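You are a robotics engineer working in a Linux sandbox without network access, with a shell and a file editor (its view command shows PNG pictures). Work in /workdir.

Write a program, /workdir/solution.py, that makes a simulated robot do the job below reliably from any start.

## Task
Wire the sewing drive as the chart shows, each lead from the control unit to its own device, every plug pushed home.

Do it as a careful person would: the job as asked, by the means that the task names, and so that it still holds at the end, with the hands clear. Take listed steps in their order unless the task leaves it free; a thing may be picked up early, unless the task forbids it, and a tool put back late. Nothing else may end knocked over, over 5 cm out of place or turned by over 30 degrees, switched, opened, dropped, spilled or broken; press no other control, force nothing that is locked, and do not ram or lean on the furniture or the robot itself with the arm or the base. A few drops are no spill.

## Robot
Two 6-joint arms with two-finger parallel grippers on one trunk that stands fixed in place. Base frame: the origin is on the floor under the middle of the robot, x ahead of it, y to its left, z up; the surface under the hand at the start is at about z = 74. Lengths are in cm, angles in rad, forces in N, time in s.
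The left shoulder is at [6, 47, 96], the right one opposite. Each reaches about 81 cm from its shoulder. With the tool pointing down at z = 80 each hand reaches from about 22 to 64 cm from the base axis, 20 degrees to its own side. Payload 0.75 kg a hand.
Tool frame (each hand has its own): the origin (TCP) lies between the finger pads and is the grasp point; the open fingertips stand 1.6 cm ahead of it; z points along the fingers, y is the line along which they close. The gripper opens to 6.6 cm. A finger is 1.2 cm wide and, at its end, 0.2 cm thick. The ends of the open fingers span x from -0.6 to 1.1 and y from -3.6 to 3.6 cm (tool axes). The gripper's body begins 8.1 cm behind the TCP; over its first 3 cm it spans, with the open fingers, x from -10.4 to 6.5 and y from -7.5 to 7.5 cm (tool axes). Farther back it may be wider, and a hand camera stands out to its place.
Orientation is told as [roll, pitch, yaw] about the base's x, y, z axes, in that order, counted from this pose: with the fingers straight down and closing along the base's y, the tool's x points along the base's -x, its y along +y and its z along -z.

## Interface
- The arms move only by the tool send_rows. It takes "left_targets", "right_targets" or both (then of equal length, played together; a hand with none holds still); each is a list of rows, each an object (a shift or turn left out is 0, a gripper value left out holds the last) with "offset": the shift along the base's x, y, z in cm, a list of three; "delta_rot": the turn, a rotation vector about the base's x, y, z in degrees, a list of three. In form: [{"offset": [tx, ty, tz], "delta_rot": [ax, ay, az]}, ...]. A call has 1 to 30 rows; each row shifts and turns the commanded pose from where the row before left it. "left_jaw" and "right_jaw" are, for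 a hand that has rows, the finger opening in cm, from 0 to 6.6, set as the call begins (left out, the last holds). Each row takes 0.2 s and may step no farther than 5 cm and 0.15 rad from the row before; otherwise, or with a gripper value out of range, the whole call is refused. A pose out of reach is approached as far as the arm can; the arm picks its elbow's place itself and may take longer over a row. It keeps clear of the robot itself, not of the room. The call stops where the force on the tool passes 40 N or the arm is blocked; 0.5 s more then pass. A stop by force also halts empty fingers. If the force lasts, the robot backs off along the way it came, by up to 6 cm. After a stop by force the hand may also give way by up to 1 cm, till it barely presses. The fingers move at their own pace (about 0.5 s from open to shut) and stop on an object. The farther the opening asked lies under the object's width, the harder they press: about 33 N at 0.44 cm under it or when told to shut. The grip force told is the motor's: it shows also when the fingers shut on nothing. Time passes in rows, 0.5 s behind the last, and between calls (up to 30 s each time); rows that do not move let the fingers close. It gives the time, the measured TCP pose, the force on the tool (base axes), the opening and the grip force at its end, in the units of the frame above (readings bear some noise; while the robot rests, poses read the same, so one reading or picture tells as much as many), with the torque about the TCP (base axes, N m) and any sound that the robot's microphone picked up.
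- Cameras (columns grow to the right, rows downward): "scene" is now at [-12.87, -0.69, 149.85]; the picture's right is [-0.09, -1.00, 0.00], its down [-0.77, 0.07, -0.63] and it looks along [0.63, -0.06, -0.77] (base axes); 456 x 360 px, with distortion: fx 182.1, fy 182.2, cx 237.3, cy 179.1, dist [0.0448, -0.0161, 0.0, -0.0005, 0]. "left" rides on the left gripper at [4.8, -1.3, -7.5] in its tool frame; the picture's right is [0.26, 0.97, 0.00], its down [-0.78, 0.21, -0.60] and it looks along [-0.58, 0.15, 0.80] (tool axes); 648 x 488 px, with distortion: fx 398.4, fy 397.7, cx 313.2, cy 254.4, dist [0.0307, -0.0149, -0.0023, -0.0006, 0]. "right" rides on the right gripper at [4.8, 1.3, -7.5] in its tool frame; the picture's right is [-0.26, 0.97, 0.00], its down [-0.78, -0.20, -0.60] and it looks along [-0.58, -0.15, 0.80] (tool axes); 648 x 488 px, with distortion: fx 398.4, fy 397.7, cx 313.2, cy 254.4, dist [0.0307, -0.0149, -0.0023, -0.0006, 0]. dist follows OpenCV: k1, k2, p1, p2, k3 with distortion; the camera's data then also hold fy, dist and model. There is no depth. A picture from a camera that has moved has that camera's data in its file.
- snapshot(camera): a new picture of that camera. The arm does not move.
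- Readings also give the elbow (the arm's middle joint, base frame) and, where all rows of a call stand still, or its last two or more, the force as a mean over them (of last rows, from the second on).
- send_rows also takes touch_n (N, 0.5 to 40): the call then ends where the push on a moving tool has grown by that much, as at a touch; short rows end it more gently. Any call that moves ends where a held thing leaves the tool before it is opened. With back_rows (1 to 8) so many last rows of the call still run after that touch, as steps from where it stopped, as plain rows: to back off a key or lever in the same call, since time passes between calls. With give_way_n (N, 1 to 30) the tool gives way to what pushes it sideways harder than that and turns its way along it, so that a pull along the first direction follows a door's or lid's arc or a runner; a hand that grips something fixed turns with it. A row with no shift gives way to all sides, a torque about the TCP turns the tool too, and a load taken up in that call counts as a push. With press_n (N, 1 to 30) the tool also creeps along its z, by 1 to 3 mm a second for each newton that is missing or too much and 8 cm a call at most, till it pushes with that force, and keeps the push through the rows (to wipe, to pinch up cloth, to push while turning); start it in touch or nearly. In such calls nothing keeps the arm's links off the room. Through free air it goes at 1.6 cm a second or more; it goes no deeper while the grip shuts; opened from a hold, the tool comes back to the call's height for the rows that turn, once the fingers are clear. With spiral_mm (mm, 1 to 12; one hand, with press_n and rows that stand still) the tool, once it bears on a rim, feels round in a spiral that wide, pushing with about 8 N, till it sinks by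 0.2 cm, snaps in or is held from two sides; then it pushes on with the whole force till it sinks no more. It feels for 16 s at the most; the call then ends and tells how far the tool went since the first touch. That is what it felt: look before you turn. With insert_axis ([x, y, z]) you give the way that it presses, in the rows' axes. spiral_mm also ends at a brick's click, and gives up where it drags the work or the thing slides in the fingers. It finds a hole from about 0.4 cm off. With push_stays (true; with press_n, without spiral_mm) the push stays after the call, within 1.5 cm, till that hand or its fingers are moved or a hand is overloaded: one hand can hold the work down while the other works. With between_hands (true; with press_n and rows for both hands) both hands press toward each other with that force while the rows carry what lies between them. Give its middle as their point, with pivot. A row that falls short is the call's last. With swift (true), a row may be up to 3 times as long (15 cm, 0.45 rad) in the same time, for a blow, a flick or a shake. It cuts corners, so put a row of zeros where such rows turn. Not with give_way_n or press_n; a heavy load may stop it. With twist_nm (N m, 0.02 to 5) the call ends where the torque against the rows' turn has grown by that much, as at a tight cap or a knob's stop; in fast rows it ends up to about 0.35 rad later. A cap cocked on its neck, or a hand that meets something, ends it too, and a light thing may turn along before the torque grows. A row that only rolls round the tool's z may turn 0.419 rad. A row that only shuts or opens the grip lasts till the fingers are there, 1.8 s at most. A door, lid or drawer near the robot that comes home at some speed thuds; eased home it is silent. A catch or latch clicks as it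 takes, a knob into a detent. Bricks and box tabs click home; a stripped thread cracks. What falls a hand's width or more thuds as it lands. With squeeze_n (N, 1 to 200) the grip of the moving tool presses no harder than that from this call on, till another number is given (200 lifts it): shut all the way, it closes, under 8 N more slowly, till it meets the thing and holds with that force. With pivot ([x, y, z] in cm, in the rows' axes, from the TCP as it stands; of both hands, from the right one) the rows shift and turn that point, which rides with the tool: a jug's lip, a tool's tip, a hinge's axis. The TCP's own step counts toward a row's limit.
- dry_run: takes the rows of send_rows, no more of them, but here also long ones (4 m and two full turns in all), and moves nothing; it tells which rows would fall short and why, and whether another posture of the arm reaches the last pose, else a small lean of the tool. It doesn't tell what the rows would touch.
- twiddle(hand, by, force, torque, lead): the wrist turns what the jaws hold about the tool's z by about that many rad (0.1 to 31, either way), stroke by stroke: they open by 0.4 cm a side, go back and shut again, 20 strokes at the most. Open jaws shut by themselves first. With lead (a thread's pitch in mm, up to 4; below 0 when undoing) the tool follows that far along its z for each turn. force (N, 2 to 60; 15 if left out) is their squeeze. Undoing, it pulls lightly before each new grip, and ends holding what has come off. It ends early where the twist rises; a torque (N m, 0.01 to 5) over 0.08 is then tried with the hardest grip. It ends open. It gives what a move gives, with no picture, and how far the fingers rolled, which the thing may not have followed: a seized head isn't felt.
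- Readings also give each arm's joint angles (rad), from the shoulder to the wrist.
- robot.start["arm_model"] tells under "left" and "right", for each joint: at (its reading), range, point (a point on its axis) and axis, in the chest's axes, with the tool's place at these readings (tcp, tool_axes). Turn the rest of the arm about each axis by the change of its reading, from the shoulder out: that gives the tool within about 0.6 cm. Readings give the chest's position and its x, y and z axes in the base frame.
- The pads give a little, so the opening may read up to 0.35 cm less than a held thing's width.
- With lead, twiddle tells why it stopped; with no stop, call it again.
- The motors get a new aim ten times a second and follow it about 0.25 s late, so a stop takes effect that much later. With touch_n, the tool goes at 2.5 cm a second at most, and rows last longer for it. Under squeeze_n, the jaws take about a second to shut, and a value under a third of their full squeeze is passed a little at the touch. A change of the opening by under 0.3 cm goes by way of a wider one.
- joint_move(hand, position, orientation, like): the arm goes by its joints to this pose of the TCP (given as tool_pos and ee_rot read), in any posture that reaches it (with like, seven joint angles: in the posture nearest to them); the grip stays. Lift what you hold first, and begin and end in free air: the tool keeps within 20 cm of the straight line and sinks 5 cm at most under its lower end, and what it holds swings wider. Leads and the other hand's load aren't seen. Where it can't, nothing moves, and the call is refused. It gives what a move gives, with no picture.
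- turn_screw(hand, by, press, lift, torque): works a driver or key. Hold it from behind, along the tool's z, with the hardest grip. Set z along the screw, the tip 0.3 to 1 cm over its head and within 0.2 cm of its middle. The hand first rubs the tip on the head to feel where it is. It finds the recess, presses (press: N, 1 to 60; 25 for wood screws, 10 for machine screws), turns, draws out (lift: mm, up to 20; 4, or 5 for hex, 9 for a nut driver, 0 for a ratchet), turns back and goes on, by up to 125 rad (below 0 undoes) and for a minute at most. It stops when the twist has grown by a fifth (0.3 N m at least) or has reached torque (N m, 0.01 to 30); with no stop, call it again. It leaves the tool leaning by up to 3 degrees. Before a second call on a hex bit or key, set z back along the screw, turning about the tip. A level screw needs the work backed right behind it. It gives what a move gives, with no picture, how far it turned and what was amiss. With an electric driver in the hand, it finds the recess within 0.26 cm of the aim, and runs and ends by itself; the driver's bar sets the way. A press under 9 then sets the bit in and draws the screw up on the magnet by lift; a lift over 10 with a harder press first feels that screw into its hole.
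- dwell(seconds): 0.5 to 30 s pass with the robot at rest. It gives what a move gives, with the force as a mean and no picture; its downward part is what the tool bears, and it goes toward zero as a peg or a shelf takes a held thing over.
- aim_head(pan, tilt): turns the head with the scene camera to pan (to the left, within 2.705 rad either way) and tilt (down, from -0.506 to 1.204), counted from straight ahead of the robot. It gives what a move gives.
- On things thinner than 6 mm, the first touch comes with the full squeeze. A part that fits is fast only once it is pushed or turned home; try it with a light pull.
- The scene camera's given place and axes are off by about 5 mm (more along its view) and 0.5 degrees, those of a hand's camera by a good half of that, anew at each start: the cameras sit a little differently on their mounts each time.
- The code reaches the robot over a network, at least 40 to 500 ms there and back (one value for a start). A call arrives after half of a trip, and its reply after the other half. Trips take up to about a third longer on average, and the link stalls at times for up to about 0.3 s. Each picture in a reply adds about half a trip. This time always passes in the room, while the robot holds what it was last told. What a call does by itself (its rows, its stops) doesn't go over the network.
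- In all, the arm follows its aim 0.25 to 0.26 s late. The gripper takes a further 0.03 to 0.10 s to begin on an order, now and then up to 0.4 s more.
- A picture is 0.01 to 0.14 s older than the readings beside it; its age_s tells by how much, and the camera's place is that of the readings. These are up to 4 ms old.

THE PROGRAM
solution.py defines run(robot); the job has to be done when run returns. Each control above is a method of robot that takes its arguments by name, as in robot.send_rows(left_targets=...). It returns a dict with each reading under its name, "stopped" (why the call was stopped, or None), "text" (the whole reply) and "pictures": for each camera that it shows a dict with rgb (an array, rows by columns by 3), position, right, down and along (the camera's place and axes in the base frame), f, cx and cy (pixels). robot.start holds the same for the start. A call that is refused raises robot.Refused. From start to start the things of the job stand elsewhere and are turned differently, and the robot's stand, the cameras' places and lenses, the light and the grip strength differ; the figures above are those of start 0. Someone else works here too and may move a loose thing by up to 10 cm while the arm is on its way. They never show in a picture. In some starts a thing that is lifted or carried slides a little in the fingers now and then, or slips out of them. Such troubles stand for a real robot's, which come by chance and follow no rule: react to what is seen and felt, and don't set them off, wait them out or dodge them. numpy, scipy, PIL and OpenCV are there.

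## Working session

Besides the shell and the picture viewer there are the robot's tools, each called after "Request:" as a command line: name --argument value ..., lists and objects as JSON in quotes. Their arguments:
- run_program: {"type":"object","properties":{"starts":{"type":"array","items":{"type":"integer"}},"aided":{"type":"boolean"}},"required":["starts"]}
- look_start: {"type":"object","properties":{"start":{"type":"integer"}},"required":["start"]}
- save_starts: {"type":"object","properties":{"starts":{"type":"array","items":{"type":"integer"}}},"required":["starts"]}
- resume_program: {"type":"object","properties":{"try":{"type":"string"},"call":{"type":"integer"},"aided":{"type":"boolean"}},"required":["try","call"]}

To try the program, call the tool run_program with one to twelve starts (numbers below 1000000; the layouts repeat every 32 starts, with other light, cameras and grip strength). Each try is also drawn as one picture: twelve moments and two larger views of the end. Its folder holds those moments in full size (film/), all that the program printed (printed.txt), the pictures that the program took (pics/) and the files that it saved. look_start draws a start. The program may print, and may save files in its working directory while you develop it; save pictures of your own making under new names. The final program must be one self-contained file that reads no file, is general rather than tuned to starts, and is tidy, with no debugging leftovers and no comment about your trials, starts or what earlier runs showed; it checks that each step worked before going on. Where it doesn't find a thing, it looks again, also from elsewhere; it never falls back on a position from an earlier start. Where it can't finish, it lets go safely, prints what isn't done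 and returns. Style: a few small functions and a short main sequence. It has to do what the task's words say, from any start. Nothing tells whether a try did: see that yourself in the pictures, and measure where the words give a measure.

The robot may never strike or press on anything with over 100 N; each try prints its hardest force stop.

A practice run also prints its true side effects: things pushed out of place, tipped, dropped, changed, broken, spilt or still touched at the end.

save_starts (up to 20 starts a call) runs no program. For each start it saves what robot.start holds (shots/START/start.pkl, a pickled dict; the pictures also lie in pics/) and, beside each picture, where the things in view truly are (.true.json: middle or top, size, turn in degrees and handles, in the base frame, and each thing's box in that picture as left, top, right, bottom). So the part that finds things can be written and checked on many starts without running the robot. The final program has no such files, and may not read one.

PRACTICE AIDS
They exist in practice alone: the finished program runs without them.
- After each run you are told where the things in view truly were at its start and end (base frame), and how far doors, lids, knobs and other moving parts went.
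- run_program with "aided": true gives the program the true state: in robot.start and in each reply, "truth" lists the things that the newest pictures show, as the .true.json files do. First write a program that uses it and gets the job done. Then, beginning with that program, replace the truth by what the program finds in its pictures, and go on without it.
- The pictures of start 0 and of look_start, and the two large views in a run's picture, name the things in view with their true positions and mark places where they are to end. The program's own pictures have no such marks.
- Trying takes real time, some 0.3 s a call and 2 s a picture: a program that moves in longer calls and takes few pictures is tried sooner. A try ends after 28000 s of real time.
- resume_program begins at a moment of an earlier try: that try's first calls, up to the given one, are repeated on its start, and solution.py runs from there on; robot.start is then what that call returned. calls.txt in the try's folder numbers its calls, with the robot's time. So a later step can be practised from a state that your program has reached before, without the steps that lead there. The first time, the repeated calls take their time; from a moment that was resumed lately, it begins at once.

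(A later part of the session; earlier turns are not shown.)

Request:
run_program --starts '[2]' --aided true

```text
start 2: the program crashed; ended at 889 s after 547 calls; force stops 2, the hardest at 40 N; side effects: sd yellow lead b is still touched; picture: runs/013_start2/film.png
truly, at the start (base frame, cm): yellow lead middle [45.7, -22.1, 74.3]; yellow plug middle [42.6, -35.7, 74.7], turned 175.0 degrees; yellow plug middle [46.4, -36.0, 74.7], turned 175.0 degrees; red lead middle [45.3, -17.8, 74.5]; red plug middle [41.8, -6.1, 74.7], turned 23.0 degrees; red plug middle [45.3, -4.6, 74.7], turned 23.0 degrees; blue lead middle [40.3, 29.5, 74.3]; blue plug middle [43.5, 16.7, 74.7], turned -158.0 degrees; blue plug middle [47.0, 18.2, 74.7], turned -158.0 degrees; green lead middle [27.8, 29.7, 74.3]; green plug middle [30.4, 43.4, 74.7], turned -18.0 degrees; green plug middle [34.0, 42.2, 74.7], turned -18.0 degrees; white lead middle [35.7, -2.1, 74.3]; white plug middle [31.1, 10.0, 74.7], turned 13.0 degrees; white plug middle [34.8, 10.8, 74.7], turned 13.0 degrees; wiring chart middle [69.9, -1.5, 87.3], turned -90.0 degrees
truly, at the end (base frame, cm): yellow lead middle [41.7, -1.4, 77.2]; yellow plug middle [52.0, 11.4, 77.2], turned 149.0 degrees; yellow plug middle [31.3, -6.4, 80.2], turned -30.0 degrees; red lead middle [45.0, 11.5, 75.7]; red plug middle [50.9, 25.5, 77.2], turned -89.0 degrees; red plug middle [50.9, 7.2, 77.3], turned -89.0 degrees; blue lead middle [42.5, -7.0, 77.3]; blue plug middle [51.0, 3.0, 77.2], turned -90.0 degrees; green lead middle [44.3, -11.2, 76.8]; green plug middle [51.9, -1.2, 77.2], turned -90.0 degrees; white lead middle [45.2, -20.9, 76.3]; white plug middle [50.6, -5.4, 77.1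], turned -89.0 degrees; white plug middle [50.9, -36.4, 77.2], turned -93.0 degrees; wiring chart middle [69.9, -1.5, 87.3], turned -90.0 degrees
the fingers did not close on the red plug alone
the right arm was stopped in row 1 (right hand): the arm was blocked; the commanded pose is now the measured one
the yellow plug sits too awkwardly in the fingers
the right arm was out of reach
Traceback (most recent call last):
  File "/tmp/lib_all.py", line 1266, in wire_all
    place.do(job)
    ~~~~~~~~^^^^^
  File "/tmp/lib_all.py", line 1233, in do
    self.put_down(arm, lead, hold, job.spot)
    ~~~~~~~~~~~~~^^^^^^^^^^^^^^^^^^^^^^^^^^^
  File "/tmp/lib_all.py", line 1172, in put_down
    arm.go(shifted(goal, 0.6 * Z))
    ~~~~~~^^^^^^^^^^^^^^^^^^^^^^^^
  File "/tmp/lib_all.py", line 705, in go
    self.follow(line(self.tool(), goal, stride))
    ~~~~~~~~~~~^^^^^^^^^^^^^^^^^^^^^^^^^^^^^^^^^
  File "/tmp/lib_all.py", line 701, in follow
    raise Trouble(f"the {self.name} arm was {stopped}")
lib.Trouble: the right arm was out of reach

During handling of the above exception, another exception occurred:

Traceback (most recent call last):
  File "/workdir/devrun.py", line 38, in run
    try: L.run(robot)
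         ~~~~~^^^^^^^
  File "/tmp/lib_all.py", line 1279, in run
    wire_all(place)
    ~~~~~~~~^^^^^^^
  File "/tmp/lib_all.py", line 1271, in wire_all
    place.free_hand(job.grasp.arm)
    ~~~~~~~~~~~~~~~^^^^^^^^^^^^^^^
  File "/tmp/lib_all.py", line 1249, in free_hand
    self.route(arm, low, stride=2.5)
    ~~~~~~~~~~^^^^^^^^^^^^^^^^^^^^^^
  File "/tmp/lib_all.py", line 1031, in route
    arm.follow(max(routes, key=lambda r: r[0])[1])
    ~~~~~~~~~~^^^^^^^^^^^^^^^^^^^^^^^^^^^^^^^^^^^^
  File "/tmp/lib_all.py", line 701, in follow
    raise Trouble(f"the {self.name} arm was {stopped}")
lib.Trouble: the right arm was out of reach
```

```bash
cd /workdir; cat $(ls -dt runs/*/|head -1)out.txt | cut -c1-250 | head -150
```

```text
3    look left True (-26.4 8.2 17.2 yaw 156) jump [-2.78 -4.25  1.06 -2.72  4.93  4.34] rt 9
5    look left True (-24.9 9.7 21.4 yaw 165) jump [-0.08 -0.17  0.1   0.77  0.16  0.47] rt 18
7    look left True (-13.1 13.2 8.4 yaw 154) jump [-0.05  0.   -0.13 -0.07  0.12 -0.13] rt 23
9    look left True (-15.9 17.0 14.0 yaw -141) jump [ 0.06 -0.26  0.04 -0.03 -0.05  0.06] rt 30
11    look left True (-9.7 30.1 9.5 yaw -178) jump [-0.04 -0.03 -0.   -0.18 -0.03 -0.09] rt 35
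13    look left True (-15.8 37.8 16.4 yaw 124) jump [-0.03  0.01  0.03 -0.12  0.11 -0.01] rt 40
16    look right True (-25.9 -16.5 15.1 yaw -148) jump [-2.64 -4.51 -0.71 -1.08 -3.54  3.22] rt 51
18    look right True (-25.0 -9.9 20.9 yaw -164) jump [-0.05 -0.01  0.01  0.11 -0.09 -0.02] rt 57
20    look right True (-12.8 -13.2 9.4 yaw -155) jump [ 0.07 -0.07  0.03  0.04 -0.1  -0.06] rt 61
22    look right True (-16.4 -16.7 14.1 yaw 142) jump [ 0.03 -0.1  -0.01 -0.06 -0.07 -0.06] rt 66
24    look right True (-9.6 -30.1 9.4 yaw 178) jump [-0.04  0.   -0.01  0.02 -0.16 -0.02] rt 71
26    look right True (-16.0 -38.0 16.4 yaw -124) jump [ 0.02 -0.09  0.02 -0.09  0.01  0.2 ] rt 75
29    look left True (-15.1 38.0 20.0 yaw -179) jump [ 0.08 -0.04 -0.02  0.04  0.03  0.07] rt 80
31    look left True (-15.4 20.9 20.9 yaw -179) jump [ 0.01 -0.01  0.05 -0.09 -0.01  0.11] rt 84
33    look left True (-14.7 6.9 20.7 yaw -179) jump [ 0.   -0.05  0.01  0.05 -0.04  0.11] rt 89
36    look right True (-15.3 -13.3 19.5 yaw 178) jump [-0.02 -0.01  0.02  0.04 -0.05 -0.  ] rt 98
38    look right True (-14.2 -28.0 21.4 yaw 179) jump [-0.04 -0.05  0.05  0.09 -0.3  -0.06] rt 102
38 CHECKPOINT
38    plugs [('y', '(-6.0 -38.1 0.8 yaw -90)', 0.81), ('y', '(-9.7 -37.6 0.8 yaw -90)', 0.75), ('r', '(-10.6 -9.1 0.7 yaw 109)', 0.85), ('r', '(-7.2 -7.6 0.7 yaw 109)', 0.81), ('b', '(-9.1 13.8 0.7 yaw -69)', 0.83), ('b', '(-5.5 15.3 0.7 yaw -69)', 0
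38 JOB right white cost 0.3 grasp 0.2 -0.10 pitch 40 False from (-21.4 7.1 0.8 yaw 100) to -8.40
42    look right False (-20.8 5.9 4.6 yaw -79) jump [ 0.04 -0.03 -0.01 -0.03 -0.07 -0.01] rt 116
42 hover fit 0.50 [-0.09  0.1  -0.04 -0.26 -0.03  2.64] vs truth [0.14 0.05 0.01] pitch 0.3 yaw -0.3
47 down [ 0.29  0.18  0.41  0.83 -0.63 -0.31] width 1.36
50    look right True (-8.4 -7.9 7.6 yaw -179) jump [-0.02 -0.03 -0.02 -0.07 -0.07  0.02] rt 137
50 hold fit True 0.83 [ 0.02  0.02  0.03 -0.04 -1.42 -0.9 ] vs truth [0.08 0.01 0.  ] pitch -3.0 yaw -0.2 1.35
53    look right True (-5.5 -8.5 4.8 yaw -179) jump [-0.04 -0.    0.01  0.01 -0.07 -0.01] rt 143
53 hold fit True 0.68 [ 0.02 -0.01 -0.01 -0.12  0.11 -0.24] vs truth [0.1  0.02 0.  ] pitch 1.3 yaw -0.3 1.35
59 at rim [-0.06 -0.01  0.04  0.02  0.22  0.01] room 0.43 [ -9.  -10.9   2.9]
60   push 1.00 [-0.76  0.02  0.04  0.03  0.04  0.2 ] [-10.4 -12.5   3.3] None False
61   push 1.00 [-0.5   0.02  0.01  0.12  0.08 -0.09] [-16.3 -16.6   7.4] None False
62   push 1.00 [-0.32  0.04  0.01 -0.02  0.16 -0.4 ] [-19.6 -17.9   9.1] None False
63   push 1.00 [-0.29  0.05  0.01 -0.01  0.16 -0.52] [-18.8 -18.7   9.9] None False
64   push 3.00 [-0.07  0.05  0.01  0.33  0.16 -0.35] [-12.2  -7.7   6.4] None False
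65   push 3.00 [-0.05  0.05  0.01  0.29  0.05 -0.38] [-12.5  -7.8   7.6] None False
66   push 5.00 [-0.03  0.04 -0.01  0.14 -0.05 -0.19] [-18.4 -15.4   6.5] None False
67   push 7.00 [ 0.11  0.05 -0.01  0.22 -0.22 -0.11] [-14.8  -9.6   5. ] None True
71    look right True (-4.3 -8.4 8.5 yaw -179) jump [-0.06 -0.06  0.02  0.01  0.02  0.09] rt 170
71 home fit white 0.75 [ 0.01  0.03  0.01 -0.57  0.75  0.02]
71 HOME white -8.40
71 CHECKPOINT
74    look left True (-19.9 5.1 16.6 yaw -178) jump [ 0.07  0.    0.05 -0.14  0.13  0.21] rt 180
74    plugs [('y', '(-6.0 -38.1 0.8 yaw -90)', 0.81), ('y', '(-9.7 -37.6 0.8 yaw -90)', 0.75), ('r', '(-10.6 -9.1 0.7 yaw 109)', 0.85), ('r', '(-7.2 -7.6 0.7 yaw 109)', 0.81), ('b', '(-9.1 14.0 0.7 yaw -69)', 0.85), ('b', '(-5.5 15.3 0.7 yaw -69)', 0
74 JOB right white cost 0.6 grasp 0.2 -0.10 pitch 40 False from (-17.5 7.2 0.8 yaw 90) to -39.50
79    look right False (-17.2 5.9 4.2 yaw -90) jump [ 0.02 -0.05 -0.01 -0.08 -0.02 -0.07] rt 192
79 hover fit 0.76 [ 0.    0.05 -0.08 -0.55 -0.82 -0.33] vs truth [ 0.22 -0.   -0.03] pitch 0.5 yaw -0.3
84 down [-0.06  0.04  0.02  0.12 -0.08  0.23] width 1.34
87    look right True (-7.7 -38.4 7.8 yaw -162) jump [-0.05  0.01 -0.03 -0.06 -0.06  0.1 ] rt 216
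87 hold fit True 0.42 [-0.02  0.01 -0.02 -0.05 -0.07  0.09] vs truth [ 0.07  0.06 -0.06] pitch -1.8 yaw -0.2 1.34
90    look right False (-5.8 -38.9 4.0 yaw -162) jump [-0.06 -0.01 -0.01  0.05 -0.02 -0.04] rt 226
90 hold fit False 0.76 [ 0.14 -0.04 -0.05 -0.11 -0.67  0.58] vs truth [ 0.16 -0.01 -0.08] pitch -0.2 yaw 0.0 1.34
96 at rim [ 0.06  0.01 -0.01 -0.03  0.01  0.  ] room 0.41 [-7.8 -1.9  5.3]
97   push 1.00 [-0.56  0.02 -0.   -0.13  0.19 -0.13] [-10.4  -3.5   5.2] None False
98   push 1.00 [-0.24  0.03 -0.04 -0.09  0.29 -0.36] [-16.9  -5.1   8.2] None False
99   push 1.00 [-0.21  0.03 -0.04 -0.09  0.29 -0.36] [-16.1  -4.5   9.7] None False
100   push 3.00 [-0.14  0.03 -0.05  0.03  0.21 -0.29] [-18.   -5.    7.4] None False
101   push 5.00 [-0.07  0.03 -0.01  0.1   0.11 -0.43] [-16.9  -4.3   6. ] None False
102   push 7.00 [ 0.13  0.02 -0.05  0.2   0.05 -0.02] [-17.9  -4.2   5.9] None True
106    look right True (-4.2 -38.1 8.1 yaw -163) jump [-0.06  0.01 -0.01  0.04 -0.03 -0.04] rt 251
106 home fit white 0.81 [-0.02  0.05 -0.02  3.62 -0.19 -1.04]
106 HOME white -39.50
106 CHECKPOINT
109    look left True (-11.2 11.4 17.1 yaw -179) jump [ 0.04 -0.04  0.02  0.07 -0.02  0.13] rt 259
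109    plugs [('y', '(-6.0 -38.1 0.8 yaw -90)', 0.81), ('y', '(-9.7 -37.6 0.8 yaw -90)', 0.75), ('r', '(-10.6 -9.1 0.7 yaw 109)', 0.85), ('r', '(-7.2 -7.6 0.7 yaw 109)', 0.81), ('b', '(-5.5 15.3 0.7 yaw -69)', 0.89), ('b', '(-9.1 14.0 0.7 yaw -69)', 
109 JOB left blue cost 1.8 grasp 0.8 -0.10 pitch 40 False from (-5.5 15.3 0.7 yaw -69) to 0.00
113    look left True (-6.0 16.1 4.7 yaw 109) jump [ 0.02 -0.04  0.02 -0.19 -0.08 -0.01] rt 268
113 hover fit 0.97 [ 0.02 -0.07 -0.04 -0.32 -0.21  2.15] vs truth [ 0.13  0.03 -0.04] pitch -0.4 yaw 0.2
118 down [ 0.03 -0.01 -0.    0.03  0.14  0.11] width 1.90
121    look left True (-9.6 -0.4 6.2 yaw 177) jump [ 0.04  0.    0.05 -0.09  0.04 -0.03] rt 289
121 hold fit True 0.88 [-0.09  0.04  0.08  0.27 -1.12  1.63] vs truth [-0.04  0.05  0.03] pitch 3.7 yaw 0.1 1.88
124    look left True (-6.1 -0.1 4.2 yaw 178) jump [ 0.05  0.01  0.04 -0.06  0.01  0.01] rt 294
124 hold fit True 0.80 [ 0.02  0.02  0.02 -0.03 -0.09  0.31] vs truth [-0.04  0.04 -0.01] pitch -0.3 yaw 0.2 1.88
130 at rim [-0.12 -0.13 -0.08  0.08  0.03 -0.21] room 0.34 [-8.4 13.   3.7]
131   push 1.00 [-1.07 -0.03  0.   -0.21 -0.03  0.16] [-9.4 14.3  5.1] None False
132   push 1.00 [-0.74 -0.04  0.02 -0.35  0.13  0.39] [-12.3  15.8   5.5] None False
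133   push 1.00 [-0.62 -0.06  0.   -0.47  0.28  0.58] [-16.6  19.8   9.2] None False
134   push 3.00 [-0.48 -0.06  0.01  0.03  0.34  0.68] [-20.3  21.2   9.4] None False
135   push 5.00 [-0.45 -0.06  0.01  0.02  0.34  0.67] [-17.5  13.1   8.5] None False
136   push 7.00 [-0.18 -0.03  0.03  0.07  0.11  0.12] [-19.2  18.6   7.4] None True
140    look left True (-4.5 0.2 7.9 yaw 178) jump [ 0.02  0.    0.04 -0.01  0.04 -0.01] rt 310
140 home fit blue 0.82 [-0.13 -0.01  0.05  0.08  0.66 -0.94]
140 HOME blue 0.00
140 CHECKPOINT
143    look left True (-23.6 36.7 19.2 yaw 179) jump [-0.02 -0.04  0.02  0.01 -0.06  0.17] rt 317
143    plugs [('y', '(-6.0 -38.1 0.8 yaw -90)', 0.81), ('y', '(-9.7 -37.6 0.8 yaw -90)', 0.75), ('r', '(-10.6 -9.1 0.7 yaw 109)', 0.85), ('r', '(-7.2 -7.6 0.7 yaw 109)', 0.81), ('b', '(-9.1 14.0 0.7 yaw -69)', 0.84), ('g', '(-18.9 38.3 0.8 yaw 70)', 
143 JOB left green cost 4.1 grasp 0.2 -0.10 pitch 35 False from (-22.5 39.5 0.8 yaw 70) to -4.20
147    look left False (-22.6 38.8 4.3 yaw -109) jump [ 0.05  0.04 -0.02 -0.04 -0.1   0.  ] rt 325
147 hover fit 0.87 [ 0.06  0.09 -0.1  -0.4   1.39  2.35] vs truth [ 0.09  0.01 -0.05] pitch 0.8 yaw 0.4
152 down [-0.1   0.09 -0.1   0.03  0.07  0.27] width 1.35
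154    look left True (-9.9 -3.9 6.4 yaw -172) jump [ 0.03  0.    0.04 -0.01 -0.05  0.02] rt 340
154 hold fit True 0.82 [-0.06  0.04 -0.01 -0.08 -1.72  0.81] vs truth [-0.02  0.    0.02] pitch -1.0 yaw -0.4 1.35
157    look left True (-7.5 -3.8 4.3 yaw -173) jump [ 0.01 -0.    0.03  0.04  0.05 -0.02] rt 345
157 hold fit True 0.92 [ 0.    0.   -0.01 -0.17  0.4   0.32] vs truth [0.06 0.01 0.04] pitch 1.5 yaw -0.8 1.35
163 at rim [0.08 0.12 0.   0.08 0.19 0.11] room 0.33 [-8.8 14.2  3.9]
164   push 1.00 [-2.53  0.07  0.03  0.02 -0.11 -0.27] [-7.1 10.2  4.4] None False
165   push 1.00 [-1.92  0.01  0.01 -0.1  -0.19 -0.06] [-11.7  16.3   5. ] None False
166   push 1.00 [-1.48  0.    0.03 -0.16  0.02  0.02] [-11.9  17.3   4.4] None False
167   push 1.00 [-1.19 -0.01  0.04 -0.37  0.28  0.33] [-15.9  20.2   7. ] None False
168   push 1.00 [-1.07 -0.07 -0.04 -0.3   0.49  0.51] [-19.5  23.1   8.4] None False
169   push 3.00 [-1.04 -0.1  -0.08  0.1   0.82  0.87] [-17.9  16.8  10.1] None False
170   push 5.00 [-1.03 -0.11 -0.08  0.02  0.69  0.83] [-18.9  16.4   8.1] None False
171   push 7.00 [-1.   -0.1  -0.08 -0.02  0.56  0.76] [-14.9   7.3   7.2] None False
172   push 9.00 [-0.99 -0.09 -0.09  0.13  0.39  0.7 ] [-13.6   4.1   5.4] None False
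173   push 11.00 [-0.97 -0.08 -0.09  0.13  0.26  0.5 ] [-17.2   5.2   5.6] None False
174   push 13.00 [-0.49  0.01  0.    0.17 -0.3  -0.09] [-11.5   2.4   0.6] None False
175   push 13.00 [-0.06  0.06  0.01  0.52 -0.64 -0.62] [-21.3  18.8   1. ] None True
179    look left True (-4.3 -3.5 7.9 yaw -174) jump [ 0.    0.01  0.01 -0.04  0.06  0.02] rt 372
179 home fit green 0.83 [-0.09  0.04  0.01  1.26 -0.96 -0.83]
179 HOME green -4.20
179 CHECKPOINT
182    look left True (-11.0 11.4 18.6 yaw 178) jump [-0.03 -0.02  0.01 -0.   -0.04  0.08] rt 403
182    plugs [('y', '(-6.0 -38.1 0.8 yaw -90)', 0.81), ('y', '(-9.7 -37.6 0.8 yaw -90)', 0.75), ('r', '(-10.6 -9.1 0.7 yaw 109)', 0.85), ('r', '(-7.2 -7.6 0.7 yaw 109)', 0.81), ('b', '(-6.3 9.0 0.7 yaw 50)', 0.82), ('g', '(-18.4 18.6 0.8 yaw 100)', 0
182 JOB right blue cost 4.5 grasp 3.6 -0.10 pitch 40 False from (-6.3 9.0 0.7 yaw 50) to -20.00
187    look right True (-6.6 7.5 3.9 yaw -130) jump [-0.02 -0.06 -0.02  0.03 -0.13 -0.02] rt 413
187 hover fit 0.88 [ 0.05 -0.04 -0.04  0.33 -0.22 -3.97] vs truth [ 0.12 -0.03 -0.04] pitch -0.4 yaw 0.0
192 down [ 0.03  0.01  0.03  0.03 -0.16 -0.12] width 1.90
194    look right True (-7.5 -19.8 8.2 yaw 179) jump [-0.05  0.01 -0.02  0.02 -0.02  0.09] rt 437
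194 hold fit True 0.87 [-0.01  0.02  0.06 -0.28 -0.03 -0.14] vs truth [ 0.    0.   -0.04] pitch -4.2 yaw -0.5 1.90
197    look right True (-6.1 -19.8 4.1 yaw -179) jump [-0.01  0.01  0.01 -0.04  0.01 -0.06] rt 448
197 hold fit True 0.76 [ 0.    0.   -0.01  0.14 -0.05  0.43] vs truth [-0.01 -0.01  0.06] pitch -0.3 yaw 0.5 1.90
203 at rim [-0.09  0.1  -0.01  0.19  0.07  0.11] room 0.31 [-6.7 -5.8  3.5]
204   push 1.00 [-1.06  0.02  0.01 -0.11  0.16  0.09] [-8.8 -6.7  4. ] None False
205   push 1.00 [-0.64  0.09 -0.    0.06  0.18 -0.13] [-12.1  -8.5   6.6] None False
206   push 1.00 [-0.46  0.11  0.02  0.06  0.25 -0.43] [-19.5 -11.5  11.1] None False
207   push 1.00 [-0.32  0.16 -0.06  0.07  0.45 -0.73] [-20.2 -13.9  12. ] None False
208   push 3.00 [ 0.05  0.11 -0.06  0.04  0.12 -0.56] [-14.7  -5.4   6.7] None True
212    look right True (-4.2 -19.7 8.4 yaw 179) jump [-0.05 -0.05  0.04  0.02  0.02 -0.02] rt 487
212 home fit blue 0.84 [ 0.01  0.04 -0.05 -0.14 -0.64 -0.69]
212 HOME blue -20.00
212 CHECKPOINT
215    look left True (-20.6 16.5 17.0 yaw -179) jump [ 0.04 -0.08 -0.02  0.18  0.15  0.16] rt 513
217    look left True (-14.8 21.2 21.1 yaw -179) jump [-0.01  0.02  0.02  0.    0.03  0.04] rt 517
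217    plugs [('y', '(-6.0 -38.1 0.8 yaw -90)', 0.81), ('y', '(-9.7 -37.6 0.8 yaw -90)', 0.75), ('r', '(-10.6 -9.1 0.7 yaw 109)', 0.85), ('r', '(-7.2 -7.6 0.7 yaw 109)', 0.81), ('g', '(-15.9 6.8 0.8 yaw 90)', 0.84)]
217 JOB right green cost 0.6 grasp 0.2 -0.10 pitch 40 False from (-15.9 6.8 0.8 yaw 90) to -30.50
222    look right False (-15.7 5.8 4.5 yaw -89) jump [ 0.06 -0.01  0.    0.14 -0.03 -0.11] rt 527
222 hover fit 0.90 [ 0.04  0.11 -0.13  0.64 -1.47  0.94] vs truth [ 0.16  0.03 -0.08] pitch -0.6 yaw -0.0
227 down [-0.02 -0.08  0.04 -0.11  0.28 -0.15] width 1.36
230    look right True (-10.1 -29.6 7.8 yaw -161) jump [-0.03  0.01 -0.03 -0.07 -0.04 -0.04] rt 557
230 hold fit True 0.61 [-0.01 -0.   -0.02 -0.08 -1.29 -0.55] vs truth [ 0.04 -0.02 -0.13] pitch -4.1 yaw -0.2 1.37
233    look right False (-7.8 -30.1 4.2 yaw -162) jump [-0.07  0.04  0.02  0.07 -0.06  0.04] rt 569
233 hold fit False 0.81 [-0.01  0.02  0.02  0.23 -0.13  0.04] vs truth [-0.01  0.03 -0.03] pitch -0.3 yaw 1.0 1.37
239 at rim [-0.11 -0.02 -0.13  0.05  0.14  0.24] room 0.52 [-6.9 -5.6  4.3]
240   push 1.00 [-2.76  0.13  0.12  0.01  0.04  0.33] [-7.9 -6.5  3.9] None False
241   push 1.00 [-2.19  0.04  0.03 -0.17  0.04  0.22] [-7.7 -5.4  4. ] None False
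242   push 1.00 [-1.72  0.05 -0.   -0.14  0.02 -0.04] [-12.7  -6.5   6.1] None False
243   push 1.00 [-1.38  0.08  0.02 -0.25  0.11  0.19] [-11.   -5.7   4.1] None False
244   push 1.00 [-1.05  0.07  0.01 -0.22  0.1   0.04] [-14.5  -7.1   6.3] None False
245   push 1.00 [-0.91  0.1  -0.01  0.04  0.03 -0.54] [-19.3  -9.1   9.4] None False
246   push 3.00 [-0.72  0.11  0.   -0.03  0.22 -0.62] [-18.4  -6.6   8.7] None False
247   push 3.00 [-0.52  0.1  -0.01 -0.05  0.22 -0.56] [-18.7  -6.2   9.3] None False
248   push 3.00 [-0.31  0.06 -0.02 -0.11  0.21 -0.37] [-18.2  -7.1   7.2] None False
```

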